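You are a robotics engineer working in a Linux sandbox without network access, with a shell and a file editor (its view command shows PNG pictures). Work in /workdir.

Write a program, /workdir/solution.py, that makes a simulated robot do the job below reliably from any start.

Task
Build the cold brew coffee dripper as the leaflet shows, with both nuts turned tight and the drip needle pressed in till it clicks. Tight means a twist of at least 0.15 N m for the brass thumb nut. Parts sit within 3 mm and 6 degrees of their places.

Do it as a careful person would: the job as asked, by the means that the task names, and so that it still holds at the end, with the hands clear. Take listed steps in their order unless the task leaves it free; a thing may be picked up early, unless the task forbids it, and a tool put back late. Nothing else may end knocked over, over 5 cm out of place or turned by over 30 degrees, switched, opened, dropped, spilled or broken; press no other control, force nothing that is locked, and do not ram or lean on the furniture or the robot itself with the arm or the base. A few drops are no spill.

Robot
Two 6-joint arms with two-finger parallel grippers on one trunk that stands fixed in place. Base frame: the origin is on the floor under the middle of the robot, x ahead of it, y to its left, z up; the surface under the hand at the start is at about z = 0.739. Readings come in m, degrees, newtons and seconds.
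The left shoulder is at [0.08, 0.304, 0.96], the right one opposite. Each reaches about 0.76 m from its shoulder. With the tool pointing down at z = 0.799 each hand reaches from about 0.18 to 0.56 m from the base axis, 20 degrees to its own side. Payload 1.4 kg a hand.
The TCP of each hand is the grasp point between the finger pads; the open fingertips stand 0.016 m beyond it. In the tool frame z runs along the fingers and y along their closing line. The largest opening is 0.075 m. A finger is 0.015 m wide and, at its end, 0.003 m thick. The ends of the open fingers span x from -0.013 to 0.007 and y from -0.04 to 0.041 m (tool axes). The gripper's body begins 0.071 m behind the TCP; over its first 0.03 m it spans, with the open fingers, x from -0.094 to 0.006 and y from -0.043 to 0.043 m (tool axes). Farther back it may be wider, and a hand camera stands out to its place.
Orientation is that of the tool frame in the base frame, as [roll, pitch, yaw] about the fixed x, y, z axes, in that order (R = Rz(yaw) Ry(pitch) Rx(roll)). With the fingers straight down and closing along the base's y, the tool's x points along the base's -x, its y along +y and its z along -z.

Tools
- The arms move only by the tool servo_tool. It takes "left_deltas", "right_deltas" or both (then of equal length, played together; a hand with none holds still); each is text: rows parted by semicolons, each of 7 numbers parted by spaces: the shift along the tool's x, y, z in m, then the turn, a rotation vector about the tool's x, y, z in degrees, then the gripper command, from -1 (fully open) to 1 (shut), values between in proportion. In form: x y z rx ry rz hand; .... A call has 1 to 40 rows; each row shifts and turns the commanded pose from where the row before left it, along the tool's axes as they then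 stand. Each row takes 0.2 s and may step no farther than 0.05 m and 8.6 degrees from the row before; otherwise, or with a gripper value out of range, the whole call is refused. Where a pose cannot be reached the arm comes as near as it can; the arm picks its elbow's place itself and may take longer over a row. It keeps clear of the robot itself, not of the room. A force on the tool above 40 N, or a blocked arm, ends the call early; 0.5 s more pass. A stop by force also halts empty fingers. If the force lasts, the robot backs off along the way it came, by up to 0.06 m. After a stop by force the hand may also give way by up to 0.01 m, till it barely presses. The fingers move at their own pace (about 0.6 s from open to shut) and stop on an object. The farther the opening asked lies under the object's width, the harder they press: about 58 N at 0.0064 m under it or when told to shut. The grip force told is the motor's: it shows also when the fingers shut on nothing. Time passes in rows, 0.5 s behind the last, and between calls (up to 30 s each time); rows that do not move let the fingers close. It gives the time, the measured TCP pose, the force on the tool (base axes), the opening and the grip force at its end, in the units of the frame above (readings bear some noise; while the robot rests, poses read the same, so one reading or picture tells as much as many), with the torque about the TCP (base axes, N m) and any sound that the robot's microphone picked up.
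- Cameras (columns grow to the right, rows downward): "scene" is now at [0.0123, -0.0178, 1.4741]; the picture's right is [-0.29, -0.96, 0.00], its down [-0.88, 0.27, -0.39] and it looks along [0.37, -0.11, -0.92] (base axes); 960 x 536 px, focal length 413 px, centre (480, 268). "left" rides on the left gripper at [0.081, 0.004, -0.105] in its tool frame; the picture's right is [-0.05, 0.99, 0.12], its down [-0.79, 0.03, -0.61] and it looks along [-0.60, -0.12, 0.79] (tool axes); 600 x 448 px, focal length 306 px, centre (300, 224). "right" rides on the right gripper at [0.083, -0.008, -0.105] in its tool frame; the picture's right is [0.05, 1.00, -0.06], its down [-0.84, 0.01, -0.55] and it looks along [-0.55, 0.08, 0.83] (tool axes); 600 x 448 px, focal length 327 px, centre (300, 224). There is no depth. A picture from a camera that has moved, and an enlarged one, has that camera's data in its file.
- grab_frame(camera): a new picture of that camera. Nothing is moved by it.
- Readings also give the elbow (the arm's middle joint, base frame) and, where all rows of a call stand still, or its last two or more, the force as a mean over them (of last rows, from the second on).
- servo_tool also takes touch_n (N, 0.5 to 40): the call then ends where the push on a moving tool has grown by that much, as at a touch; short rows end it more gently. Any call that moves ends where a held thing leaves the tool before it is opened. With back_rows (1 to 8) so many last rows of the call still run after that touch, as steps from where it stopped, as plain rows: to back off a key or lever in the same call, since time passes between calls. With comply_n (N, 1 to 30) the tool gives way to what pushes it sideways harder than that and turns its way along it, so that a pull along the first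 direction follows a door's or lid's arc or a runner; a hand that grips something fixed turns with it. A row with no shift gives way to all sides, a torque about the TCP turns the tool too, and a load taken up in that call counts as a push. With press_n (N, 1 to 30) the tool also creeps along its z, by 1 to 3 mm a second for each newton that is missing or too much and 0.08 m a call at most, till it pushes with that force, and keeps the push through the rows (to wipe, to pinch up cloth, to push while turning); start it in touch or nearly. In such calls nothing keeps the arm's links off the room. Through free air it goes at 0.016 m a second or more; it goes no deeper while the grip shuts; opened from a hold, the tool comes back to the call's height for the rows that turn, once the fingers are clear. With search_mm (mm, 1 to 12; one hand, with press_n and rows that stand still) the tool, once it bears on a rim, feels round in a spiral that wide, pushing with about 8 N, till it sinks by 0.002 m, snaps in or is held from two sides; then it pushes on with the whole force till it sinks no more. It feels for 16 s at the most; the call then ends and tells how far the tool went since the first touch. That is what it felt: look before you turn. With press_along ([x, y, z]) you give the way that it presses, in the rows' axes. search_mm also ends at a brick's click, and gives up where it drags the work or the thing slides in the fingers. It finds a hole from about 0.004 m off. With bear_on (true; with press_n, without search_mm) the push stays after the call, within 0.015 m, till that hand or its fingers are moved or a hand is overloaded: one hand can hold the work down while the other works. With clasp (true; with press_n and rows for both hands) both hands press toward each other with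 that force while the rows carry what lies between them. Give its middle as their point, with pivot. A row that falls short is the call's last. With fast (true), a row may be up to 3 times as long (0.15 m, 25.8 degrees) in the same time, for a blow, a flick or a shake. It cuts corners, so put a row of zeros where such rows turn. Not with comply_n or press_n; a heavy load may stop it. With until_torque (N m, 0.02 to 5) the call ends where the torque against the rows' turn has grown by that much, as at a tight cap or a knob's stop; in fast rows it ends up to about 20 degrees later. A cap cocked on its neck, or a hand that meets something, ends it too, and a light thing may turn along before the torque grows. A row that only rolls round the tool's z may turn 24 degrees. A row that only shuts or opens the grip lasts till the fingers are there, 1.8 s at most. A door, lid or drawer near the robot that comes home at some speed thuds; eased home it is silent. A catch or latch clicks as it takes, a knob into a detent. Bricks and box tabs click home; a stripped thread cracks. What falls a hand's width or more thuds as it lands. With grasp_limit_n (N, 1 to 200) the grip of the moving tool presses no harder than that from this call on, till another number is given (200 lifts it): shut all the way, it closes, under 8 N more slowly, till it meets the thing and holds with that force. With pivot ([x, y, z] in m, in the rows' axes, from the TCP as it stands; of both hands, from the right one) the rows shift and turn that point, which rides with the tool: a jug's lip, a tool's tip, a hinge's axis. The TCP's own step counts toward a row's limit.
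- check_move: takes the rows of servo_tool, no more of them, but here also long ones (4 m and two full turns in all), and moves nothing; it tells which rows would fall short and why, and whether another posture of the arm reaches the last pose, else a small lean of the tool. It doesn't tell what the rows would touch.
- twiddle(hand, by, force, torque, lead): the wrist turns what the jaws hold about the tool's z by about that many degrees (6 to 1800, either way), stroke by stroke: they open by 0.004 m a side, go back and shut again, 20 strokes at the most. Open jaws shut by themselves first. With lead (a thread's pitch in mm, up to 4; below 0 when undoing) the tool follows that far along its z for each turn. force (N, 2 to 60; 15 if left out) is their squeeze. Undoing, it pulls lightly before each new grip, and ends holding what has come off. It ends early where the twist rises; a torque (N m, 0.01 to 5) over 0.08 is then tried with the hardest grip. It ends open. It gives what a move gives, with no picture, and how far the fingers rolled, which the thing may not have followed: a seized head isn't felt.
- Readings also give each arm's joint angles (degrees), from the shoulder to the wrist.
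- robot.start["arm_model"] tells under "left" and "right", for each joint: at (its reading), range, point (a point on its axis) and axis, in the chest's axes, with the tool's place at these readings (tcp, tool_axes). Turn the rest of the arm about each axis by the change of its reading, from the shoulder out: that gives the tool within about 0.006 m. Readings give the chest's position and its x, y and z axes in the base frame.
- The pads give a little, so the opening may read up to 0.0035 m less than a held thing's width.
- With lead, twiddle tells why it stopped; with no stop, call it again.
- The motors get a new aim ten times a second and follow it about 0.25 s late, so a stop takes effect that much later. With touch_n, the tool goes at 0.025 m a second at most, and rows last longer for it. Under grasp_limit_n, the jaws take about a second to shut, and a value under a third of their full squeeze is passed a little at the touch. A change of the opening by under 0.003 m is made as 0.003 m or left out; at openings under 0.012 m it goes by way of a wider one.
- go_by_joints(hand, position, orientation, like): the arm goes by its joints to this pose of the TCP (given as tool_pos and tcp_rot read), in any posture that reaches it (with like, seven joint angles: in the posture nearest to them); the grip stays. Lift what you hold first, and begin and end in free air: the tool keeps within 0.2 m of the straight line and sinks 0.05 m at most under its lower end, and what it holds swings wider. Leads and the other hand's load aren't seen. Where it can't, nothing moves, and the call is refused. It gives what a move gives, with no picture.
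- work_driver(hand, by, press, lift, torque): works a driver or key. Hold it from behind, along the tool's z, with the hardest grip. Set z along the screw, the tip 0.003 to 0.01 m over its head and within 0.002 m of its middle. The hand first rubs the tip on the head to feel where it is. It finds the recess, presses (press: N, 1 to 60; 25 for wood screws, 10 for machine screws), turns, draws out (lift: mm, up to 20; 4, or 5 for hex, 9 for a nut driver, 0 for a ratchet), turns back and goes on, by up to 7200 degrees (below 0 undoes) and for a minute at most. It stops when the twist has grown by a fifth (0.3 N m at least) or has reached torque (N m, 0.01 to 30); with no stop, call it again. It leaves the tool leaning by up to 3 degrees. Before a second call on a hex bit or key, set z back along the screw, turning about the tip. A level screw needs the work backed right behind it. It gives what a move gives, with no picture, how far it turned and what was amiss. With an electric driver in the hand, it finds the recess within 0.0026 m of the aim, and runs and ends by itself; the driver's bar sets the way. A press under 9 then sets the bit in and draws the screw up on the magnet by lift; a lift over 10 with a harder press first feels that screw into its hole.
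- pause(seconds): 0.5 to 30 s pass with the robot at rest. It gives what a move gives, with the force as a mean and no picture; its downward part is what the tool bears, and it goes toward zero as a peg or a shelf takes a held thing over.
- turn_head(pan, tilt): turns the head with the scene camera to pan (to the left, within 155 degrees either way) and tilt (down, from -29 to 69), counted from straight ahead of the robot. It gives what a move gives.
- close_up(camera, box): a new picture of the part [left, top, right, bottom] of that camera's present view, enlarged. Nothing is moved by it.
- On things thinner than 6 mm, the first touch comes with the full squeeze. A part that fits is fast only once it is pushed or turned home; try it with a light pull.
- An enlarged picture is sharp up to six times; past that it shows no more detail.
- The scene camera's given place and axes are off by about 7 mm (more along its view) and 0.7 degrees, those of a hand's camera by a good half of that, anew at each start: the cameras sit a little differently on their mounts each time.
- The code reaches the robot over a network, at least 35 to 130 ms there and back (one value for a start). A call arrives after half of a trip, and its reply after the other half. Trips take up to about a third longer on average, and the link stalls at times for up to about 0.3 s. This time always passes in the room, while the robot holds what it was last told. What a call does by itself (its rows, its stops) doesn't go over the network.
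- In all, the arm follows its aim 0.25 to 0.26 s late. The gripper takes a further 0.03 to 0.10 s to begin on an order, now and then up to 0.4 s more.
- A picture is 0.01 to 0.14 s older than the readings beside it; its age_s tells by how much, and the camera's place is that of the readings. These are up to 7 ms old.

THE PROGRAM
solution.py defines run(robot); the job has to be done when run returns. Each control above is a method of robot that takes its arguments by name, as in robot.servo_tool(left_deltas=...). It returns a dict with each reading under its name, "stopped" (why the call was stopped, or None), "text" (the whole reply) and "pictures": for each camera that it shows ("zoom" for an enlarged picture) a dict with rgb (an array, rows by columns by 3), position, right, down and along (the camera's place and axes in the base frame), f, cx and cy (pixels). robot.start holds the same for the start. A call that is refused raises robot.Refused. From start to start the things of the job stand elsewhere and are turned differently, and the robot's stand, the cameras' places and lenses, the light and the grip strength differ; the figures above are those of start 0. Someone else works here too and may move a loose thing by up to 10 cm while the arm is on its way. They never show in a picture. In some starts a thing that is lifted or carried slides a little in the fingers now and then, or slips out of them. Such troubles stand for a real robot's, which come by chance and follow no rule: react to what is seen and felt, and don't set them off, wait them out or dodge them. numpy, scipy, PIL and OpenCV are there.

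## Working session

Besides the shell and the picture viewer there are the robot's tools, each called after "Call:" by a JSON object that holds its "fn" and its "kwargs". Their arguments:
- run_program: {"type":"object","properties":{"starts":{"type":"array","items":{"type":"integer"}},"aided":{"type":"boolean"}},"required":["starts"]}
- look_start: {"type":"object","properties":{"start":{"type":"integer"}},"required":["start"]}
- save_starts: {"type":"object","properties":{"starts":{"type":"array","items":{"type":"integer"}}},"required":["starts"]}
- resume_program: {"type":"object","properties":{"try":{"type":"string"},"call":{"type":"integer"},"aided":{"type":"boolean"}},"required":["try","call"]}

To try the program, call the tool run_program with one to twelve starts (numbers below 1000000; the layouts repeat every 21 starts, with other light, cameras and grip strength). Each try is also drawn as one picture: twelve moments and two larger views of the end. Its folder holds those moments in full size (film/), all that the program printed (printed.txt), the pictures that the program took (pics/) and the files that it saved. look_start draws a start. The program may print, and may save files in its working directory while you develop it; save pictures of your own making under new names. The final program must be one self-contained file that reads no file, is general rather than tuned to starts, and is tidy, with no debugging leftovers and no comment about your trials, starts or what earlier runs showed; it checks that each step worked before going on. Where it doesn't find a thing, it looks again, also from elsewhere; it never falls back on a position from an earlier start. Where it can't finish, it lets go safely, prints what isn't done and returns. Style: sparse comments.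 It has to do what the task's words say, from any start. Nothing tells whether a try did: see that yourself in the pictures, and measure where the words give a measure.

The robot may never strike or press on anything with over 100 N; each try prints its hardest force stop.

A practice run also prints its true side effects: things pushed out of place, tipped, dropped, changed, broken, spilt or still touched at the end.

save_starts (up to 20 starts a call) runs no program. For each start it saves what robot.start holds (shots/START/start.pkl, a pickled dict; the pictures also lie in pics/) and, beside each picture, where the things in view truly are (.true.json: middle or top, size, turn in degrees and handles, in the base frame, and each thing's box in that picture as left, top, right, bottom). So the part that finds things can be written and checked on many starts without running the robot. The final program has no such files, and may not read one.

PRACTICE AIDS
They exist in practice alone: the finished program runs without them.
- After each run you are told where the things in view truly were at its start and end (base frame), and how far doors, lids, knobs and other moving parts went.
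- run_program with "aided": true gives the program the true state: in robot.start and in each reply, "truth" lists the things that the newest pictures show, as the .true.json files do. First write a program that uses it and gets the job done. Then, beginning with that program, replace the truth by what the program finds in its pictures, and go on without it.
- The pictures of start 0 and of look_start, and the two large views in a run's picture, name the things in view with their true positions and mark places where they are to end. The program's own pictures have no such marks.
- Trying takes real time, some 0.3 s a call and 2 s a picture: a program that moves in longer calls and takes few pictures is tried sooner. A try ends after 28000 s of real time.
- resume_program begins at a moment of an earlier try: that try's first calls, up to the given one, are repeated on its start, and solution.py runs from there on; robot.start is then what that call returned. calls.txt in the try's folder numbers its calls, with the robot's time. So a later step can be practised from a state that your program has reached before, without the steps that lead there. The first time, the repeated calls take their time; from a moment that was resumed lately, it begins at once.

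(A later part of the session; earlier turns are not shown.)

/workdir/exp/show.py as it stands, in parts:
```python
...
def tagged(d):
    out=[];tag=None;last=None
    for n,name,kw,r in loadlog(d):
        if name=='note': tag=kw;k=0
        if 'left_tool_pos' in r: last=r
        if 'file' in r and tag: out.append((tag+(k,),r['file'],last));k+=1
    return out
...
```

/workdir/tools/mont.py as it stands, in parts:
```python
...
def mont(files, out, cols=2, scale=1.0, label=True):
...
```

```bash
cd /workdir && cat src/a_geom.py src/b_kin.py src/c_shapes.py src/d_fit.py
```

```text
import numpy as np
import cv2
from scipy import ndimage
from scipy.optimize import linear_sum_assignment

UP = np.array([0.0, 0.0, 1.0])
DEG = np.pi / 180
MM = 0.001


# ---------------------------------------------------------------- geometry

def unit(v):
    return v / (np.linalg.norm(v, axis=-1, keepdims=True) + 1e-12)


def norm(v):
    return float(np.linalg.norm(v))


def rot(vec):
    return cv2.Rodrigues(np.asarray(vec, float))[0]


def rotvec(R):
    w = np.array([R[2, 1] - R[1, 2], R[0, 2] - R[2, 0], R[1, 0] - R[0, 1]]) / 2
    sin, cos = norm(w), (np.trace(R) - 1) / 2
    if cos < -0.99:
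        return cv2.Rodrigues(np.ascontiguousarray(R))[0].ravel()
    return w * (np.arctan2(sin, cos) / sin if sin > 1e-9 else 1.0)


def rx(a):
    c, s = np.cos(a), np.sin(a)
    return np.array([[1, 0, 0], [0, c, -s], [0, s, c]])


def ry(a):
    c, s = np.cos(a), np.sin(a)
    return np.array([[c, 0, s], [0, 1, 0], [-s, 0, c]])


def rz(a):
    c, s = np.cos(a), np.sin(a)
    return np.array([[c, -s, 0], [s, c, 0], [0, 0, 1]])


def frame(p=(0, 0, 0), R=None):
    T = np.eye(4)
    T[:3, 3] = p
    if R is not None:
        T[:3, :3] = R
    return T


def inv(T):
    return frame(-T[:3, :3].T @ T[:3, 3], T[:3, :3].T)


def apply(T, P):
    return np.asarray(P, float) @ T[:3, :3].T + T[:3, 3]


def shifted(T, d):
    return frame(T[:3, 3] + d, T[:3, :3])


def raised(T, h):
    return shifted(T, UP * h)


def blend(A, B, t):
    turn = rotvec(A[:3, :3].T @ B[:3, :3])
    return frame(A[:3, 3] + t * (B[:3, 3] - A[:3, 3]), A[:3, :3] @ rot(t * turn))


def gap_between(A, B):
    return norm(A[:3, 3] - B[:3, 3]), norm(rotvec(A[:3, :3].T @ B[:3, :3]))


def wrap(a, period=2 * np.pi):
    return (a + period / 2) % period - period / 2


def yaw_of(T):
    return float(np.arctan2(T[1, 0], T[0, 0]))


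def tilt_of(T):
    return float(np.arccos(np.clip(T[2, 2], -1, 1)))


def heading(a):
    return np.array([np.cos(a), np.sin(a), 0.0])
from a_geom import *


# ---------------------------------------------------------------- kinematics

SIDE = {'left': 1, 'right': -1}
TOOL_DOWN = np.diag([-1.0, 1.0, -1.0])
WRIST_TO_TCP = np.array([0.044, 0.0, 0.1663])
UPPER_ARM, FOREARM, FOREARM_RISE = 0.264, np.hypot(0.245, 0.06), np.arctan2(0.06, 0.245)
JOINT_LOW = np.array([-140, -88, 15, -88, -88, -118]) * DEG
JOINT_HIGH = np.array([140, 118, 175, 88, 88, 118]) * DEG


def shoulder(hand):
    return np.array([0.06, 0.3 * SIDE[hand], 0.96])


def bearing(hand, p):
    d = np.asarray(p)[:2] - shoulder(hand)[:2]
    return float(np.arctan2(d[1], d[0]))


def tool_axes(yaw, lean):
    """Fingers leaning from straight down toward the heading `yaw`, closing line level."""
    return rz(yaw) @ ry(-lean) @ TOOL_DOWN


def chain(hand, q):
    """Tool pose, and a point on and the direction of each joint's axis."""
    Z = rz(q[0])
    start = shoulder(hand)
    lift = start + 0.02 * Z[:, 0]
    elbow = lift + UPPER_ARM * (Z @ ry(q[1]))[:, 2]
    bend = elbow + Z @ ry(q[1] + q[2] - np.pi / 2) @ (0.245, 0, 0.06)
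    B = Z @ ry(q[1] + q[2] + q[3] - np.pi)
    wrist = bend - 0.074 * B[:, 2]
    R = B @ rx(q[4]) @ rz(q[5]) @ TOOL_DOWN
    points = np.array([start, lift, elbow, bend, wrist, wrist])
    axes = np.array([UP, Z[:, 1], Z[:, 1], Z[:, 1], B[:, 0], -R[:, 2]])
    return frame(wrist + R @ WRIST_TO_TCP, R), points, axes


def forward(hand, q):
    return chain(hand, q)[0]


def inverse(hand, T, margin=None):
    """Elbow-up joint angles; with a margin, None unless they keep that far from their ends."""
    R = T[:3, :3]
    w = T[:3, 3] - R @ WRIST_TO_TCP - shoulder(hand)
    q1 = np.arctan2(w[1], w[0])
    M = rz(-q1) @ R @ TOOL_DOWN
    pitch = np.arctan2(M[0, 2], M[2, 2])
    q5 = -np.arcsin(np.clip(M[1, 2], -1, 1))
    q6 = np.arctan2(M[1, 0], M[1, 1])
    out = np.hypot(w[0], w[1]) - 0.02 + 0.074 * np.sin(pitch)
    up = w[2] + 0.074 * np.cos(pitch)
    cos = (out ** 2 + up ** 2 - UPPER_ARM ** 2 - FOREARM ** 2) / (2 * UPPER_ARM * FOREARM)
    fold = np.arccos(np.clip(cos, -1, 1))
    q2 = np.arctan2(out, up) - np.arctan2(FOREARM * np.sin(fold), UPPER_ARM + FOREARM * np.cos(fold))
    q3 = fold + FOREARM_RISE
    q = np.array([q1, q2, q3, pitch + np.pi - q2 - q3, q5, q6])
    if margin is not None:
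        room = margin * np.array([1, 1, 3, 1, 1, 1])
        if np.any(q < JOINT_LOW + room) or np.any(q > JOINT_HIGH - room):
            return None
    return q
from b_kin import *


# ---------------------------------------------------------------- shapes

class Wall:
    """A convex outline, scaled along an upward profile of (size, height) corners in mm."""

    def __init__(self, outline, profile, centre=(0, 0), sharp=False):
        self.round = outline is None
        if self.round:
            a = np.arange(48) * np.pi / 24
            outline = np.c_[np.cos(a), np.sin(a)]
        self.outline = np.asarray(outline, float)
        self.profile = np.array(profile, float) * MM
        self.centre = np.array(centre, float) * MM
        self.sharp = sharp
        self.sides = np.roll(self.outline, -1, 0) - self.outline
        self.normals = unit(self.sides[:, ::-1] * (1, -1))
        self.offsets = np.sum(self.normals * self.outline, 1)

    def sizes_at(self, z):
        for (a, z0), (b, z1) in zip(self.profile, self.profile[1:]):
            if z0 < z < z1:
                return a, b
        return None

    def loop(self, size, z, step):
        ends = np.cumsum(np.linalg.norm(self.sides, axis=1))
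        count = 4 * max(6, int(ends[-1] * size / step / 4))
        at = (np.arange(count) + 0.5) * ends[-1] / count
        k = np.searchsorted(ends, at)
        along = unit(self.sides[k])
        xy = (self.outline[k] + self.sides[k] - along * (ends[k] - at)[:, None]) * size + self.centre
        return np.c_[xy, np.full(count, z), along, np.zeros(count)]

    def uprights(self, eye, step):
        """Upright edges: a sharp outline's corners, or else the two contours seen from the eye."""
        found = []
        to_eye = eye[:2] - self.centre
        for (a, z0), (b, z1) in zip(self.profile, self.profile[1:]):
            if z1 - z0 < 2.5 * MM:
                continue
            if self.sharp:
                spots = self.outline
            elif self.round:
                cos = (a + (b - a) * (eye[2] - z0) / (z1 - z0)) / (norm(to_eye) + 1e-9)
                if abs(cos) > 0.97:
                    continue
                angles = np.arctan2(to_eye[1], to_eye[0]) + np.arccos(cos) * np.array([-1, 1])
                spots = np.c_[np.cos(angles), np.sin(angles)]
            else:
                facing = self.normals @ to_eye > self.offsets * a
                spots = self.outline[facing != np.roll(facing, 1)]
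            count = max(2, int((z1 - z0) / step))
            t = (np.arange(count)[:, None] + 0.5) / count
            for spot in spots:
                low, high = np.r_[spot * a + self.centre, z0], np.r_[spot * b + self.centre, z1]
                found.append(np.c_[low + t * (high - low), np.tile(unit(high - low), (count, 1))])
        return found

    def outside(self, xy, size):
        """Signed distance of points from the outline."""
        if self.round:
            return np.linalg.norm(xy - self.centre, axis=-1) - size
        return np.max((xy - self.centre) @ self.normals.T - self.offsets * size, -1)

    def clip(self, start, way, size, slack):
        """The stretch of each line that runs inside the outline."""
        start = start - self.centre
        if not self.round:
            return clip_planes(start, way, self.normals, self.offsets * size - slack)
        a, b = np.sum(way * way, 1) + 1e-15, np.sum(start * way, 1)
        root = b * b - a * (np.sum(start * start, 1) - (size - slack) ** 2)
        half = np.where(root > 0, np.sqrt(np.abs(root)), -1.0)
        return (-b - half) / a, (-b + half) / a


def clip_planes(start, way, normals, offsets):
    rate = way @ normals.T
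    rate[np.abs(rate) < 1e-12] = 1e-12
    t = (offsets - start @ normals.T) / rate
    return np.where(rate < 0, t, -np.inf).max(1), np.where(rate > 0, t, np.inf).min(1)


class Shape:
    """One outer wall less the walls of its holes; origin in the middle of the foot."""

    def __init__(self, outer, *holes, clear=False, rings=(), step=2 * MM):
        self.outer, self.holes, self.clear, self.step = outer, holes, clear, step
        self.walls = (outer,) + holes
        self.height = outer.profile[:, 1].max()
        self.radius = outer.profile[:, 0].max() * np.linalg.norm(outer.outline, axis=1).max()
        loops = [w.loop(size, z, step) for w in self.walls for size, z in w.profile]
        loops += [outer.loop(r * MM, z * MM, 2 * step) for r, z in rings]
        self.loops = np.vstack(loops)
        levels = np.unique(np.concatenate([w.profile[:, 1] for w in self.walls]))
        self.slabs = []
        for z0, z1 in zip(levels, levels[1:]):
            z = (z0 + z1) / 2
            cut = [(h, max(h.sizes_at(z))) for h in holes if h.sizes_at(z)]
            self.slabs.append((z0, z1, min(outer.sizes_at(z)), cut))

    def edges(self, eye):
        """Rows of point and direction along every edge."""
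        return np.vstack([self.loops] + [e for w in self.walls for e in w.uprights(eye, self.step)])

    def hides(self, P, eye, slack=0.05 * MM):
        hidden = np.zeros(len(P), bool)
        way = eye - P
        way[np.abs(way[:, 2]) < 1e-9, 2] = 1e-9
        for z0, z1, size, cut in self.slabs:
            ta, tb = (z0 + slack - P[:, 2]) / way[:, 2], (z1 - slack - P[:, 2]) / way[:, 2]
            t0, t1 = self.outer.clip(P[:, :2], way[:, :2], size, slack)
            t0 = np.maximum(np.maximum(t0, np.minimum(ta, tb)), 0)
            t1 = np.minimum(np.minimum(t1, np.maximum(ta, tb)), 1)
            k = np.flatnonzero((t1 > t0) & ~hidden)
            solid = np.ones(len(k), bool)
            for hole, width in cut:
                ends = [hole.outside(P[k, :2] + t[k, None] * way[k, :2], width) for t in (t0, t1)]
                solid &= np.maximum(*ends) > slack
            hidden[k[solid]] = True
        return hidden


def turned(*profile, centre=(0, 0)):
    return Wall(None, profile, centre)


def square(*profile, centre=(0, 0)):
    return Wall([(1, -1), (1, 1), (-1, 1), (-1, -1)], profile, centre, sharp=True)


def plate(discs, height, facets):
    a = np.arange(facets) * 2 * np.pi / facets
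    points = np.vstack([np.c_[x + r * np.cos(a), y + r * np.sin(a)] for x, y, r in discs])
    return Wall(cv2.convexHull(points.astype(np.float32))[:, 0], [(1, 0), (1, height)])


SPAN = 72
SHAPES = {
    'base': Shape(plate([(x, y, 14) for x in (-86, 86) for y in (-48, 48)], 26, 16),
                  turned((30.5, 17), (30.5, 25), (31.5, 26)),
                  *[square((6.3, 12), (6.3, 25), (7.3, 26), centre=(x, 0)) for x in (-SPAN, SPAN)], step=3 * MM),
    'shelf': Shape(plate([(0, 0, 36), (SPAN, 0, 17), (-SPAN, 0, 17)], 10, 24),
                   turned((22.5, 0), (22.5, 9), (23.5, 10)),
                   *[square((6.4, 0), (6.4, 9), (7.4, 10), centre=(x, 0)) for x in (-SPAN, SPAN)], step=3 * MM),
}
from c_shapes import *


# ---------------------------------------------------------------- fitting shapes to pictures

OPPONENT = np.array([[0.3, 0.5, 0.2], [0.9, -0.9, 0.0], [0.35, 0.35, -0.7]], np.float32)


def sample(image, uv):
    uv = uv.astype(np.float32)
    return cv2.remap(image, uv[..., 0], uv[..., 1], cv2.INTER_LINEAR, borderMode=cv2.BORDER_REPLICATE)


def edge_strength(slope, light):
    contrast = (slope / (0.8 + 0.012 * light)) ** 2
    return contrast / (1 + contrast)


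class Picture:
    def __init__(self, data):
        self.rgb = np.asarray(data['rgb'], np.uint8)
        self.f = float(data['f'])
        self.centre = np.array([data['cx'], data['cy']]) - 0.5
        self.size = np.array(self.rgb.shape[1::-1])
        U, _, V = np.linalg.svd(np.c_[data['right'], data['down'], data['along']])
        self.told = frame(data['position'], U @ V)
        self._tones = self._pyramid = None

    def project(self, P):
        return self.centre + self.f * P[..., :2] / np.maximum(P[..., 2:], 1e-4)

    def ray(self, uv):
        xy = (np.asarray(uv, float) - self.centre) / self.f
        return np.concatenate([xy, np.ones(xy.shape[:-1] + (1,))], -1)

    def shows(self, P, border=3):
        uv = self.project(P)
        return (P[..., 2] > 0.01) & np.all((uv > border) & (uv < self.size - 1 - border), -1)

    @property
    def tones(self):
        if self._tones is None:
            self._tones = cv2.GaussianBlur(self.rgb.astype(np.float32) @ OPPONENT.T, (0, 0), 0.6)
        return self._tones

    @property
    def pyramid(self):
        """Edge strength in eight directions, max-pooled to five resolutions."""
        if self._pyramid is None:
            gx = cv2.Sobel(self.tones, -1, 1, 0, scale=0.125)
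            gy = cv2.Sobel(self.tones, -1, 0, 1, scale=0.125)
            add = np.ones(3, np.float32)
            a = cv2.GaussianBlur((gx * gx - gy * gy) @ add, (0, 0), 1.0)
            b = cv2.GaussianBlur((2 * gx * gy) @ add, (0, 0), 1.0)
            power, angle = cv2.cartToPolar(a, b)
            crest = power / (cv2.dilate(power, np.ones((3, 3))) + 1e-6)
            strength = edge_strength(0.7 * np.sqrt(power), cv2.blur(self.tones[..., 0], (7, 7))) * crest
            layers = []
            for k in range(8):
                off = np.abs(np.abs(angle - np.float32(k * np.pi / 4)) - np.float32(np.pi))
                layers.append(strength * np.clip((off - 2.1) / 0.5, 0, 1))
            self._pyramid = []
            for _ in range(5):
                self._pyramid.append(np.array([cv2.GaussianBlur(m, (3, 3), 0.7) for m in layers]))
                layers = [cv2.dilate(m, np.ones((3, 3)))[::2, ::2] for m in layers]
        return self._pyramid

    def crossings(self, uv, normal, reach):
        """Offsets and strengths of the edges that cross each normal."""
        steps = np.arange(-reach - 2, reach + 3)
        line = uv[:, None] + steps[:, None] * normal[:, None]
        along = normal[:, None, ::-1] * (1, -1)
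        tones = sum(sample(self.tones, line + k * along) for k in (-3, -1.5, 0, 1.5, 3)) / 5
        slope = np.linalg.norm(tones[:, 2:] - tones[:, :-2], axis=2) / 2
        left, mid, right = slope[:, :-2], slope[:, 1:-1], slope[:, 2:]
        peak = (mid > left) & (mid >= right)
        fine = np.where(peak, 0.5 * (right - left) / (np.abs(2 * mid - left - right) + 1e-6), 0)
        return steps[2:-2] + fine, edge_strength(mid, tones[:, 2:-2, 0]) * peak


class Trace:
    """The visible edge points of one shape in one picture."""

    def __init__(self, picture, view, index, shapes, places):
        self.picture, self.view, self.index = picture, view, index
        A = places[index]
        edges = shapes[index].edges(np.linalg.inv(A)[:3, 3])
        edges = edges[picture.shows(apply(A, edges[:, :3]))]
        for k, (shape, B) in enumerate(zip(shapes, places)):
            if len(edges) and not shape.clear:
                back = np.linalg.inv(B)
                edges = edges[~shape.hides(apply(back @ A, edges[:, :3]), back[:3, 3])]
        self.edges = edges
        self.points = np.c_[edges[:, :3], np.ones(len(edges))]

    def place(self, A, slopes):
        P = self.points @ A[:3].T
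        self.depth = np.maximum(P[:, 2], 0.01)
        self.uv = self.picture.project(P)
        along = unit(self.picture.project(P + 1e-4 * self.edges[:, 3:] @ A[:3, :3].T) - self.uv)
        self.normal = along[:, ::-1] * (1, -1)
        dP = np.einsum('kij,nj->nik', slopes[:, :3], self.points)
        z = self.depth[:, None, None]
        self.motion = self.picture.f * (dP[:, :2] - P[:, :2, None] * dP[:, 2:] / z) / z
        self.across = np.einsum('ni,nik->nk', self.normal, self.motion)


class Fit:
    """Finds the parameters, each of unit variance about zero, that lay shapes' edges on those of pictures.

    views holds for each picture (picture, shapes, indices of the shapes to fit; the rest only hide).
    model(x) gives for each picture the transforms of its shapes into the camera's frame.
    """

    def __init__(self, views, model, count):
        self.views, self.model, self.x = views, model, np.zeros(count)
        self.information = np.eye(count)
        self.retrace()

    def retrace(self):
        places = self.model(self.x)
        steps = [self.model(self.x + 0.01 * e) for e in np.eye(len(self.x))]
        self.slopes = [(np.array([s[v] for s in steps]) - np.array(p)) * 100 for v, p in enumerate(places)]
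        traces = [Trace(picture, v, k, shapes, places[v])
                  for v, (picture, shapes, wanted) in enumerate(self.views) for k in wanted]
        self.traces = [t for t in traces if len(t.edges) > 3]
        self.place(places)

    def place(self, places=None):
        places = places or self.model(self.x)
        for t in self.traces:
            t.place(places[t.view][t.index], self.slopes[t.view][:, t.index])

    def search(self, rng, swarm=700):
        """Coarse-to-fine random search within the prior."""
        if not self.traces:
            return self
        thin = max(1, sum(len(t.uv) for t in self.traces) // 500)
        picks = [slice(None, None, min(thin, 1 + len(t.uv) // 60)) for t in self.traces]
        across = np.vstack([t.across[k] for t, k in zip(self.traces, picks)])
        gain, axes = np.linalg.eigh(across.T @ across / len(across))
        top = int(np.clip(np.ceil(np.log2(np.sqrt(gain.sum()) / 3 + 1e-3)), 0, 4))
        X = 1.3 * rng.standard_normal((2 * swarm, len(self.x)))
        X[0] = self.x
        X = self.x + (X - self.x) @ (axes * (gain > 0.05)) @ axes.T
        for level in np.repeat(np.arange(top, -1, -1), 2):
            score = -0.004 * len(across) * np.sum(X ** 2, 1)
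            moves = (X - self.x).astype(np.float32).T / 2 ** level
            for t, k in zip(self.traces, picks):
                maps = t.picture.pyramid[level]
                uv = t.motion[k].astype(np.float32) @ moves + (t.uv[k, :, None] / 2 ** level + 0.5).astype(np.float32)
                way = np.round(np.arctan2(t.normal[k, 1], t.normal[k, 0]) * 8 / np.pi).astype(int) % 8
                u = np.clip(uv[:, 0].astype(np.int32), 0, maps.shape[2] - 1)
                v = np.clip(uv[:, 1].astype(np.int32), 0, maps.shape[1] - 1)
                score += maps[way[:, None], v, u].sum(0)
            best = X[np.argsort(-score)[:swarm // 14]]
            spread = 0.7 * (gain > 0.05) / np.sqrt(1 + np.maximum(gain, 0) / 4.0 ** level)
            X = np.repeat(best, 13, 0)
            X = np.vstack([best, X + (rng.standard_normal(X.shape) * spread) @ axes.T])
        self.x = best[0]
        self.retrace()
        return self

    def refine(self, widths=(2.5, 1.8, 1.2, 0.9, 0.8)):
        """Gauss-Newton steps toward softly assigned edges, with a shrinking tolerance in pixels."""
        for width in widths:
            found = [t.picture.crossings(t.uv, t.normal, int(3 * width + 2)) for t in self.traces]
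            step = np.zeros(len(self.x))
            for _ in range(4):
                H, g = np.eye(len(self.x)), -self.x
                for t, (offset, strength) in zip(self.traces, found):
                    miss = offset - (t.across @ step)[:, None]
                    near = strength * np.exp(-0.5 * (miss / width) ** 2)
                    total = near.sum(1) + 1e-9
                    aim = (near * offset).sum(1) / total
                    weight = total / (total + 0.25) / (1.0 + (0.4 * MM * t.picture.f / t.depth) ** 2)
                    H = H + t.across.T @ (weight[:, None] * t.across)
                    g = g + t.across.T @ (weight * aim)
                    t.support = (strength * np.exp(-0.5 * (miss / 1.2) ** 2)).max(1)
                step = np.linalg.solve(H, g)
            self.x, self.information = self.x + step, H
            self.place()
        return self

    def support(self, index, view=None):
        """How much of a shape's visible outline lies on edges, and how many points that is of."""
        parts = [t.support for t in self.traces if t.index == index and view in (None, t.view)]
        if not parts:
            return 0.0, 0
        points = np.concatenate(parts)
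        return float(points.mean()), len(points)
```

```bash
cd /workdir && cat exp/lib0.py exp/ov0.py exp/cal0.py exp/show.py tools/mont.py exp/rect.py; cat solution.py
```

```text
import sys; sys.path.insert(0,'/workdir/src')
from b_kin import *
import pickle, json, time
class Rec:
    """Logs every call and reply (without pixels)."""
    def __init__(s, robot):
        s._r=robot; s.start=robot.start; s.Refused=robot.Refused; s.n=0; s.f=open('log.pkl','wb'); s.last=robot.start
        s._put('start',{},robot.start)
    def _put(s,name,kw,r):
        d={k:v for k,v in r.items() if k!='pictures'}
        d['pictures']={c:{k:v for k,v in p.items() if k!='rgb'} for c,p in r['pictures'].items()}
        pickle.dump((s.n,name,kw,d),s.f); s.f.flush()
    def note(s,*a):
        pickle.dump((s.n,'note',a,{}),s.f); s.f.flush()
    def __getattr__(s,name):
        def call(**kw):
            r=getattr(s._r,name)(**kw); s.n+=1; s._put(name,kw,r)
            if 'left_tool_pos' in r: s.last=r
            return r
        return call
def readpose(r,h):
    a=np.radians(r[h+'_tcp_rot']); return frame(r[h+'_tool_pos'], rz(a[2])@ry(a[1])@rx(a[0]))
def readq(r,h):
    a=np.array(r[h+'_joint angles']);s=SIDE[h]
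    return np.radians([-s*a[0],a[1],a[3],a[4],s*(a[5]-90),s*a[6]])
OUT=None
def say(*a):
    global OUT
    if OUT is None: OUT=open('say.txt','w')
    print(*a,file=OUT,flush=True)
np.set_printoptions(precision=2,suppress=True,linewidth=200)
class A0:
    def __init__(s,robot,h):
        s.r=robot;s.h=h;s.cmd=s.pose;s.grip=-1 if robot.last[h+'_finger_gap']>.074 else 1
    @property
    def pose(s): return readpose(s.r.last,s.h)
    def rows(s,poses,**kw):
        for k in range(0,len(poses),40):
            rows=[]
            for T in poses[k:k+40]:
                D=inv(s.cmd)@T;s.cmd=T
                rows.append(' '.join('%.6f'%v for v in (*D[:3,3],*(rotvec(D[:3,:3])/DEG),s.grip)))
            r=s.r.servo_tool(**{s.h+'_deltas':';'.join(rows)},**kw)
            if r['stopped']:
                say('STOP',r['stopped'],s.err()); s.cmd=s.pose; break
        return r
    def err(s):
        P=s.pose
        return np.r_[(P[:3,3]-s.cmd[:3,3])*1000, rotvec(P[:3,:3]@s.cmd[:3,:3].T)/DEG]
    def line(s,T,step=.03,still=2,**kw):
        d,a=gap_between(s.cmd,T);n=max(1,int(np.ceil(max(d/step,a/(7*DEG)))))
        return s.rows([blend(s.cmd,T,(i+1)/n) for i in range(n)]+[T]*still,**kw)
    def joint(s,T,step=.03,still=2,**kw):
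        q0=inverse(s.h,s.cmd);q1=inverse(s.h,T,0.0)
        if q1 is None:
            say('clip',inverse(s.h,T)/DEG);q1=np.clip(inverse(s.h,T),JOINT_LOW+.02,JOINT_HIGH-.02);T=forward(s.h,q1)
        n=1
        while True:
            P=[forward(s.h,q0+(q1-q0)*i/n) for i in range(n+1)]
            g=np.array([gap_between(a,b) for a,b in zip(P,P[1:])]).max(0)
            f=max(g[0]/step,g[1]/(7.5*DEG))
            if f<=1: break
            n=int(np.ceil(n*f))
        return s.rows(P[1:]+[T]*still,**kw)
    def jaws(s,gap,**kw):
        s.grip=float(np.clip(1-2*gap/.075,-1,1))
        return s.rows([s.cmd],**kw)
    def park(s):
        a=SIDE[s.h]*65*DEG
        return s.joint(frame(shoulder(s.h)+.25*heading(a)+[0,0,.05],tool_axes(a,0)))
def proj(p, X):
    d = np.array(X) - p['position']
    z = d @ p['along']
    return p['cx'] + p['f']*(d@p['right'])/z, p['cy'] + p['f']*(d@p['down'])/z
def zoom(robot,cam,p,X,k=6):
    u,v=proj(p,X);w,h=p['cx']/k,p['cy']/k
    u=np.clip(u,w,2*p['cx']-w);v=np.clip(v,h,2*p['cy']-h)
    return robot.close_up(camera=cam,box=[float(x) for x in (u-w,v-h,u+w,v+h)])
def loadlog(d):
    import glob,os
    L=[];f=open(d+'/log.pkl','rb')
    while True:
        try: L.append(pickle.load(f))
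        except Exception: break
    fs=sorted(glob.glob(d+'/pics/*.png'),key=lambda f:int(os.path.basename(f).split('_')[0]))
    rs=[r for n,name,kw,r in L if name in('grab_frame','close_up')]
    for r,f in zip(rs[::-1],fs[::-1]): r['file']=f
    return L
import sys; sys.path[:0]=['/workdir/exp','/workdir/tools']
from lib0 import *
from mont import mont
import glob
from PIL import Image
def loadpic(f):
    p={k:(np.array(v) if isinstance(v,list) else v) for k,v in json.load(open(f[:-4]+'.json')).items()}
    p['rgb']=np.array(Image.open(f).convert('RGB'));return p
if __name__=='__main__':
    B=frame([.34,-.094,.763],rz(158*DEG))
    ims=[]
    for f in sorted(glob.glob('runs/006_start0/pics/*_left.png'))[1:7]+sorted(glob.glob('runs/006_start0/pics/*_right.png'))[1:7]:
        p=loadpic(f);im=p['rgb'].copy()
        P=np.array([proj(p,apply(B,[i*.0935,j*.058,0])) for i,j in((1,1),(1,-1),(-1,-1),(-1,1))])
        cv2.polylines(im,[P.astype(np.int32)],True,(255,0,0),1)
        ims.append(im)
    mont(ims,'pics/a.png',4,.75)
    mont(sorted(glob.glob('runs/006_start0/pics/*_zoom.png'))[1:13:2],'pics/b.png',2,.9)
import sys; sys.path[:0]=['/workdir/exp','/workdir/tools']
from ov0 import *
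from d_fit import *
def draw(fit,v=0,k=1,gamma=1):
    pic=fit.views[v][0]
    im=cv2.resize((255*(pic.rgb/255)**gamma).astype('u1'),None,fx=k,fy=k,interpolation=cv2.INTER_CUBIC)
    for t in fit.traces:
        if t.view!=v: continue
        su=getattr(t,'support',np.zeros(len(t.uv)))
        for (u,w),s in zip((t.uv+.5)*k-.5,su):
            cv2.circle(im,(int(round(u)),int(round(w))),0 if k<1.5 else 1,(0,255,0) if s>.4 else (255,0,0),-1)
    return im
def tw(x): return frame(x[:3],rot(x[3:6]))
def Sc(s): return np.diag([s,s,s,1.])
if __name__=='__main__':
  L=pickle.load(open('tools/layouts.pkl','rb'))
  rng=np.random.default_rng(0);out=[];ims=[]
  for st in (0,2):
    d=f'runs/006_start{st}';log=loadlog(d)
    b=[t for t in L[st] if 'base' in t['name']][0];s=b['size'][0]/.2
    B=frame([*b['centre'][:2],b['foot_top_z'][0]],rz(b['yaw']*DEG))@Sc(s)
    last=prev=None
    for n,name,kw,r in log:
        if 'left_tool_pos' in r: last=r
        if name=='grab_frame' and kw['camera']!='scene':
            h=kw['camera'];pic=Picture(loadpic(r['file']))
            sig=np.r_[[.005]*3,[2.5*DEG]*3]
            t0=time.time()
            fit=Fit([(pic,[SHAPES['base']],[0])],lambda x:[[inv(pic.told@tw(x*sig))@B]],6).search(rng).refine((4,3,2.5,1.8,1.2,.9,.8))
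            C=pic.told@tw(fit.x*sig);T=readpose(last,h)
            Tt=C@inv(pic.told)@T
            print(st,n,h,'%.2f %d'%fit.support(0),(Tt[:3,3]-T[:3,3])*1000,rotvec(Tt[:3,:3]@T[:3,:3].T)/DEG,'%.2f'%(time.time()-t0)) if len(out)%4==0 else 0
            out.append((st,n,h,T,pic.told,C,fit.information/np.outer(sig,sig),fit.support(0)[0],last))
            if len(out)%15==1: ims.append(draw(fit,0,1.5,.7))
  pickle.dump(out,open('exp/cal0.pkl','wb'));mont(ims[:4],'pics/a.png',2)
import sys; sys.path[:0]=['/workdir/exp','/workdir/tools']
from cal0 import *
def tagged(d):
    out=[];tag=None;last=None
    for n,name,kw,r in loadlog(d):
        if name=='note': tag=kw;k=0
        if 'left_tool_pos' in r: last=r
        if 'file' in r and tag: out.append((tag+(k,),r['file'],last));k+=1
    return out
if __name__=='__main__':
    T={t:f for t,f,l in tagged('runs/007_start0')}
    mont([T[k] for k in [('lid','above',0),('lid','around',0),('cup','above',0),('cup','around',0),('cup','held',0),('amber','held',0),('long','held',0),('needle','held',0),('cup','side',1,1),('amber','side',1,1),('long','side',1,2),('needle','side',1,2)]],'pics/a.png',4,.8)
import sys
from PIL import Image, ImageDraw
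def mont(files, out, cols=2, scale=1.0, label=True):
    ims=[Image.open(f).convert('RGB') if isinstance(f,str) else Image.fromarray(f) for f in files]
    w=int(max(i.width for i in ims)*scale); h=int(max(i.height for i in ims)*scale)
    rows=(len(ims)+cols-1)//cols
    W=Image.new('RGB',(w*cols,h*rows))
    for k,i in enumerate(ims):
        if scale!=1: i=i.resize((int(i.width*scale),int(i.height*scale)),Image.LANCZOS)
        W.paste(i,((k%cols)*w,(k//cols)*h))
        if label and isinstance(files[k],str): ImageDraw.Draw(W).text(((k%cols)*w+3,(k//cols)*h+3),'/'.join(files[k].replace('/pics','').split('/')[-2:]),fill=(255,0,0))
    W.save(out)
if __name__=='__main__':
    mont(sys.argv[4:], sys.argv[1], int(sys.argv[2]), float(sys.argv[3]))
import sys; sys.path[:0]=['/workdir/exp','/workdir/tools']
from ov0 import *
def rectify(p,T,xr,yr,res):
    xs=np.arange(xr[0],xr[1],res);ys=np.arange(yr[1],yr[0],-res)
    X,Y=np.meshgrid(xs,ys);P=apply(T,np.stack([X,Y,0*X],-1).reshape(-1,3))
    u,v=proj(p,P)
    return cv2.remap(p['rgb'],u.reshape(X.shape).astype('f4'),v.reshape(X.shape).astype('f4'),cv2.INTER_CUBIC)
def grid(im,xr,yr,res,step=10):
    for x in np.arange(np.ceil(xr[0]/step)*step,xr[1],step):
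        for y in np.arange(np.ceil(yr[0]/step)*step,yr[1],step):
            cv2.drawMarker(im,(int(round((x-xr[0])/res)),int(round((yr[1]-y)/res))),(255,0,0) if x and y else (0,255,0),0,5)
    return im
if __name__=='__main__':
    s=.935e-3
    p=loadpic(sorted(glob.glob('runs/006_start0/pics/*_zoom.png'))[0])
    a=rectify(p,frame([.34,-.094,.763],rz(158*DEG)*s),(-125,125),(-85,85),.2)
    a=(255*(a/255)**.5).astype('u1')
    p=loadpic('runs/004_start0/pics/011_zoom.png')
    b=rectify(p,frame([.404,-.267,.763],rz(22*DEG)*s),(-125,125),(-55,55),.2)
    Image.fromarray(np.vstack([grid(a,(-125,125),(-85,85),.2),grid(b,(-125,125),(-55,55),.2)])).save('pics/a.png')
import sys; sys.path.insert(0,'/workdir/exp')
from lib0 import *
OFF={'left':np.radians([2.31,1.05,.26,2.23,-3.05,-1.43]),'right':np.radians([.02,-1.08,2.17,-2.96,.64,3.43])}
def cm(h,T): return forward(h,inverse(h,T)-OFF[h])
def tr(h,T): return forward(h,inverse(h,T)+OFF[h])
def settle(a,T):
    a.line(T,.015)
    for i in range(2):
        a.line(T@inv(a.pose)@a.cmd)
def hz(robot,a,p,X,k):
    Y=apply(a.pose@inv(tr(a.h,a.pose)),X)
    zoom(robot,a.h,p,Y,k)
def run(robot):
    robot=Rec(robot)
    arms={h:A0(robot,h) for h in SIDE}
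    for a in arms.values(): a.park()
    robot.turn_head(pan=0,tilt=60)
    robot.pause(seconds=1)
    ps=robot.grab_frame(camera='scene')['pictures']['scene']
    # name, xy, top z, height, width, grasp depth, yaw, lean
    J={'left':[('lid',(.289,.312),.754,.015,.056,-.004,None,0),('short',(.647,.091),.841,.084,.021,.03,-20,45)],
       'right':[('filter',(.245,-.319),.785,.047,.012,-.003,None,0),('dish',(.278,-.606),.756,.017,.052,-.003,None,0),('nut',(.389,-.533),.754,.015,.023,-.004,None,0),
        ('beaker',(.513,-.195),.818,.079,.049,.005,None,12),('flask',(.511,-.013),.811,.072,.056,.008,None,24),('funnel',(.596,-.047),.76,.022,.052,0,None,30)]}
    for h in ['right']:
        a=arms[h];o=arms['left' if h=='right' else 'right']
        X=np.array([.35,.13*SIDE[h],.915]);b=bearing(o.h,X)
        R=tool_axes(b,52*DEG);C=X-.29*heading(b)
        o.joint(cm(o.h,frame(C-R@[.083,0,-.105],R)))
        po=robot.grab_frame(camera=o.h)['pictures'][o.h]
        for k,(dy,g) in enumerate(()):
            P=frame(X+[0,0,-.06],tool_axes(b+np.pi+SIDE[h]*dy*DEG,0))
            P=shifted(P,.03*P[:3,0])
            if inverse(h,cm(h,P),0.) is None: continue
            a.grip=1-2*g/.075;a.joint(cm(h,P));robot.note('grip',h,k);hz(robot,o,po,X,1.3)
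        a.joint(cm(h,frame([.28,.45*SIDE[h],.9],tool_axes(0,-20*DEG))))
        for g in ():
            a.jaws(g);robot.note('own',h,g);robot.grab_frame(camera=h)
        for name,xy,top,H,W,dep,yaw,lean in J[h][2:]:
            yaw=bearing(h,xy) if yaw is None else yaw*DEG
            G=frame([*xy,top-dep],tool_axes(yaw,lean*DEG))@frame([.009 if h=='left' else .003,0,0])
            if inverse(h,cm(h,G),0.) is None or inverse(h,raised(G,.07),0.) is None: say(name,'unreachable'); continue
            a.grip=-1 if W>.03 else -.1
            Hi=shifted(G,-.08*heading(yaw)*(lean>0));Hi[2,3]=.91
            a.joint(cm(h,Hi)); a.line(cm(h,raised(G,.06)))
            robot.note(name,'above'); robot.grab_frame(camera=h)
            settle(a,cm(h,raised(G,.03)));a.line(raised(a.cmd,-.03),.01)
            robot.note(name,'around'); robot.grab_frame(camera=h)
            r=a.jaws(0,grasp_limit_n=25); r=a.rows([a.cmd]*3)
            say(name,r[h+'_finger_gap'],r[h+'_grip_force'],a.err(),r[h+'_contact_force'])
            if r[h+'_finger_gap']<.005: a.jaws(.04);a.line(cm(h,Hi));continue
            down=a.cmd
            a.line(raised(a.cmd,.07),.01);a.line(cm(h,Hi))
            for k,dz in enumerate((.045,0,-.07)):
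                P=frame(X+[0,0,dz+H/2-dep],tool_axes(bearing(h,X)+SIDE[h]*30*DEG,lean*DEG))
                a.joint(cm(h,P));P=tr(h,a.pose)
                robot.note(name,'side',k)
                hz(robot,o,po,P[:3,3]+[0,0,dep-H/2],min(6,.3/(H+.02)))
                if H>.08 and k==1:
                    hz(robot,o,po,P[:3,3]+[0,0,dep-H+.015],6)
                if k==1:
                    hz(robot,o,po,P[:3,3]+[0,0,.06],1.2)
            robot.note(name,'held'); robot.grab_frame(camera=h)
            a.joint(cm(h,raised(P,.06)))
            a.joint(cm(h,Hi));a.line(raised(down,.03));r=a.line(raised(down,-.001),.004,touch_n=8)
            say(name,'down',a.err(),r[h+'_finger_gap'],r[h+'_contact_force'])
            a.jaws(min(.075,W+.02));a.line(raised(a.cmd,.06),.015);a.line(cm(h,Hi))
        a.park();o.park()
    a=arms['right'];h='right'
    B=frame([.34,-.094,.763],rz(158*DEG))
    G=frame(apply(B,[0,.043,.009]),tool_axes(-22*DEG,0))
    a.grip=-.3
    a.joint(cm(h,raised(G,.15)));settle(a,cm(h,raised(G,.02)));a.line(raised(a.cmd,-.02),.005)
    robot.note('base');robot.grab_frame(camera=h)
    r=a.jaws(0,grasp_limit_n=200);say('base',r['text'])
    for i in range(8):
        r=a.line(frame(a.cmd[:3,3]+[-.002,.011,0],rz(7*DEG)@a.cmd[:3,:3]),.004);say('drag',a.err(),r[h+'_contact_force'],r[h+'_ft_torque'],r[h+'_finger_gap'])
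    for i in range(10):
        r=a.line(raised(a.cmd,.004),.004,still=4);say('lift',a.err(),r[h+'_mean force'],r[h+'_ft_torque'],r[h+'_finger_gap'])
    say([t for t in robot.grab_frame(camera='scene')['truth'] if 'base' in t['name']])
    a.line(raised(a.cmd,-.04),.004)
    a.jaws(.045);a.line(raised(a.cmd,.1));a.park()
```

```bash
cd /workdir && cat > exp/sv.py <<'E'
import sys; sys.path[:0]=['/workdir/exp','/workdir/tools']
from show import *
T={}
for d in ('007','008','009'):
    for t,f,l in tagged(f'runs/{d}_start0'): T[t]=(f,l)
if __name__=='__main__':
    for k in T:
        if k[1]=='side' or k[0] in('grip','own'): print(k,T[k][0][5:8],T[k][0].split('/')[-1],end=' | ')
E
python exp/sv.py
```

```text
('cup', 'side', 0, 0) 007 042_zoom.png | ('cup', 'side', 1, 0) 007 044_zoom.png | ('cup', 'side', 1, 1) 007 045_zoom.png | ('cup', 'side', 2, 0) 007 047_zoom.png | ('amber', 'side', 0, 0) 007 076_zoom.png | ('amber', 'side', 1, 0) 007 078_zoom.png | ('amber', 'side', 1, 1) 007 079_zoom.png | ('amber', 'side', 2, 0) 007 081_zoom.png | ('long', 'side', 0, 0) 007 108_zoom.png | ('long', 'side', 1, 0) 007 110_zoom.png | ('long', 'side', 1, 1) 007 111_zoom.png | ('long', 'side', 1, 2) 007 112_zoom.png | ('long', 'side', 2, 0) 007 114_zoom.png | ('needle', 'side', 0, 0) 007 140_zoom.png | ('needle', 'side', 1, 0) 007 143_zoom.png | ('needle', 'side', 1, 1) 007 144_zoom.png | ('needle', 'side', 1, 2) 007 145_zoom.png | ('needle', 'side', 2, 0) 007 147_zoom.png | ('grip', 'left', 0, 0) 008 011_zoom.png | ('grip', 'left', 1, 0) 008 014_zoom.png | ('grip', 'left', 2, 0) 008 017_zoom.png | ('own', 'left', 0.075, 0) 008 021_left.png | ('own', 'left', 0.05, 0) 008 023_left.png | ('own', 'left', 0.025, 0) 008 025_left.png | ('own', 'left', 0, 0) 008 027_left.png | ('lid', 'side',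 0, 0) 008 045_zoom.png | ('lid', 'side', 1, 0) 008 047_zoom.png | ('lid', 'side', 1, 1) 008 048_zoom.png | ('lid', 'side', 2, 0) 008 050_zoom.png | ('short', 'side', 0, 0) 008 078_zoom.png | ('short', 'side', 1, 0) 008 081_zoom.png | ('short', 'side', 1, 1) 008 082_zoom.png | ('short', 'side', 1, 2) 008 083_zoom.png | ('short', 'side', 2, 0) 008 085_zoom.png | ('grip', 'right', 0, 0) 008 103_zoom.png | ('grip', 'right', 1, 0) 008 106_zoom.png | ('grip', 'right', 2, 0) 008 108_zoom.png | ('own', 'right', 0.075, 0) 008 112_right.png | ('own', 'right', 0.05, 0) 008 114_right.png | ('own', 'right', 0.025, 0) 008 116_right.png | ('own', 'right', 0, 0) 008 118_right.png | ('filter', 'side', 0, 0) 008 134_zoom.png | ('filter', 'side', 1, 0) 008 136_zoom.png | ('filter', 'side', 1, 1) 008 137_zoom.png | ('filter', 'side', 2, 0) 008 139_zoom.png | ('dish', 'side', 0, 0) 008 165_zoom.png | ('dish', 'side', 1, 0) 008 167_zoom.png | ('dish', 'side', 1, 1) 008 168_zoom.png | ('dish', 'side', 2, 0) 008 170_zoom.png | ('nut', 'side', 0, 0) 009 028_zoom.png | ('nut', 'side', 1, 0) 009 030_zoom.png | ('nut', 'side', 1, 1) 009 031_zoom.png | ('nut', 'side', 2, 0) 009 033_zoom.png | ('beaker', 'side', 0, 0) 009 062_zoom.png | ('beaker', 'side', 1, 0) 009 064_zoom.png | ('beaker', 'side', 1, 1) 009 065_zoom.png | ('beaker', 'side', 2, 0) 009 067_zoom.png | ('flask', 'side', 0, 0) 009 094_zoom.png | ('flask', 'side', 1, 0) 009 096_zoom.png | ('flask', 'side', 1, 1) 009 097_zoom.png | ('flask', 'side', 2, 0) 009 100_zoom.png | ('funnel', 'side', 0, 0) 009 126_zoom.png | ('funnel', 'side', 1, 0) 009 128_zoom.png | ('funnel', 'side', 1, 1) 009 129_zoom.png | ('funnel', 'side', 2, 0) 009 131_zoom.png | 
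```

View /workdir/start0/pics/000_scene.png

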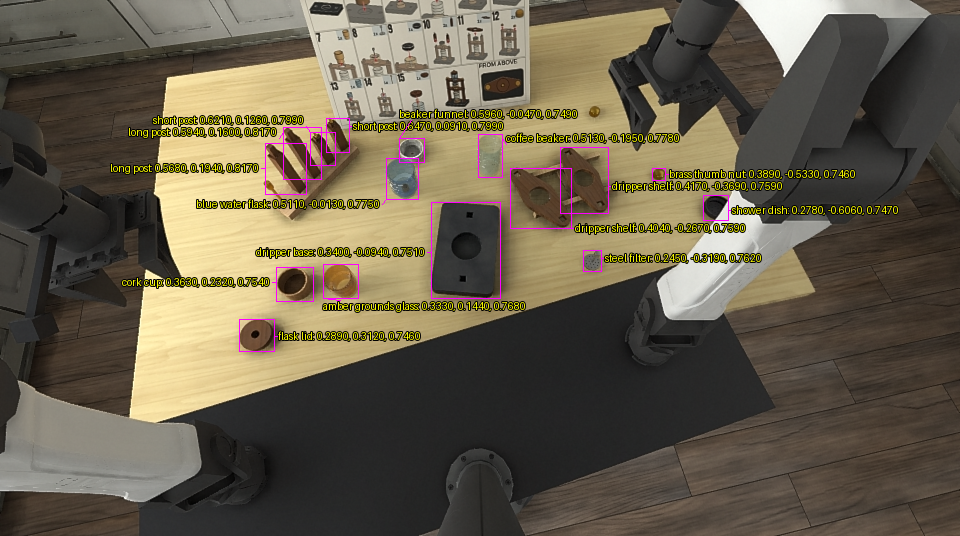

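```bash
cd /workdir && cat > exp/sv2.py <<'E'
from sv import *
def g(f,gam=.7):
    im=np.array(Image.open(f).convert('RGB'));im=(255*(im/255)**gam).astype('u1').copy()
    for x in range(0,600,50):
        for y in range(0,448,50): cv2.drawMarker(im,(x,y),(255,0,0),0,3)
    return im
def sheet(names,out):
    mont([g(T[(n,'side',k,0)][0]) for n in names for k in range(3)],out,3)
sheet(['cup','amber','lid'],'pics/a.png');sheet(['beaker','flask','funnel'],'pics/b.png');sheet(['filter','dish','nut'],'pics/c.png')
mont([g(T[(n,'side',*k)][0]) for n in ('long','short','needle') for k in ((0,0),(1,0),(1,1))],'pics/d.png',3)
E
cd /workdir && python exp/sv2.py
```

```text
(no output)
```

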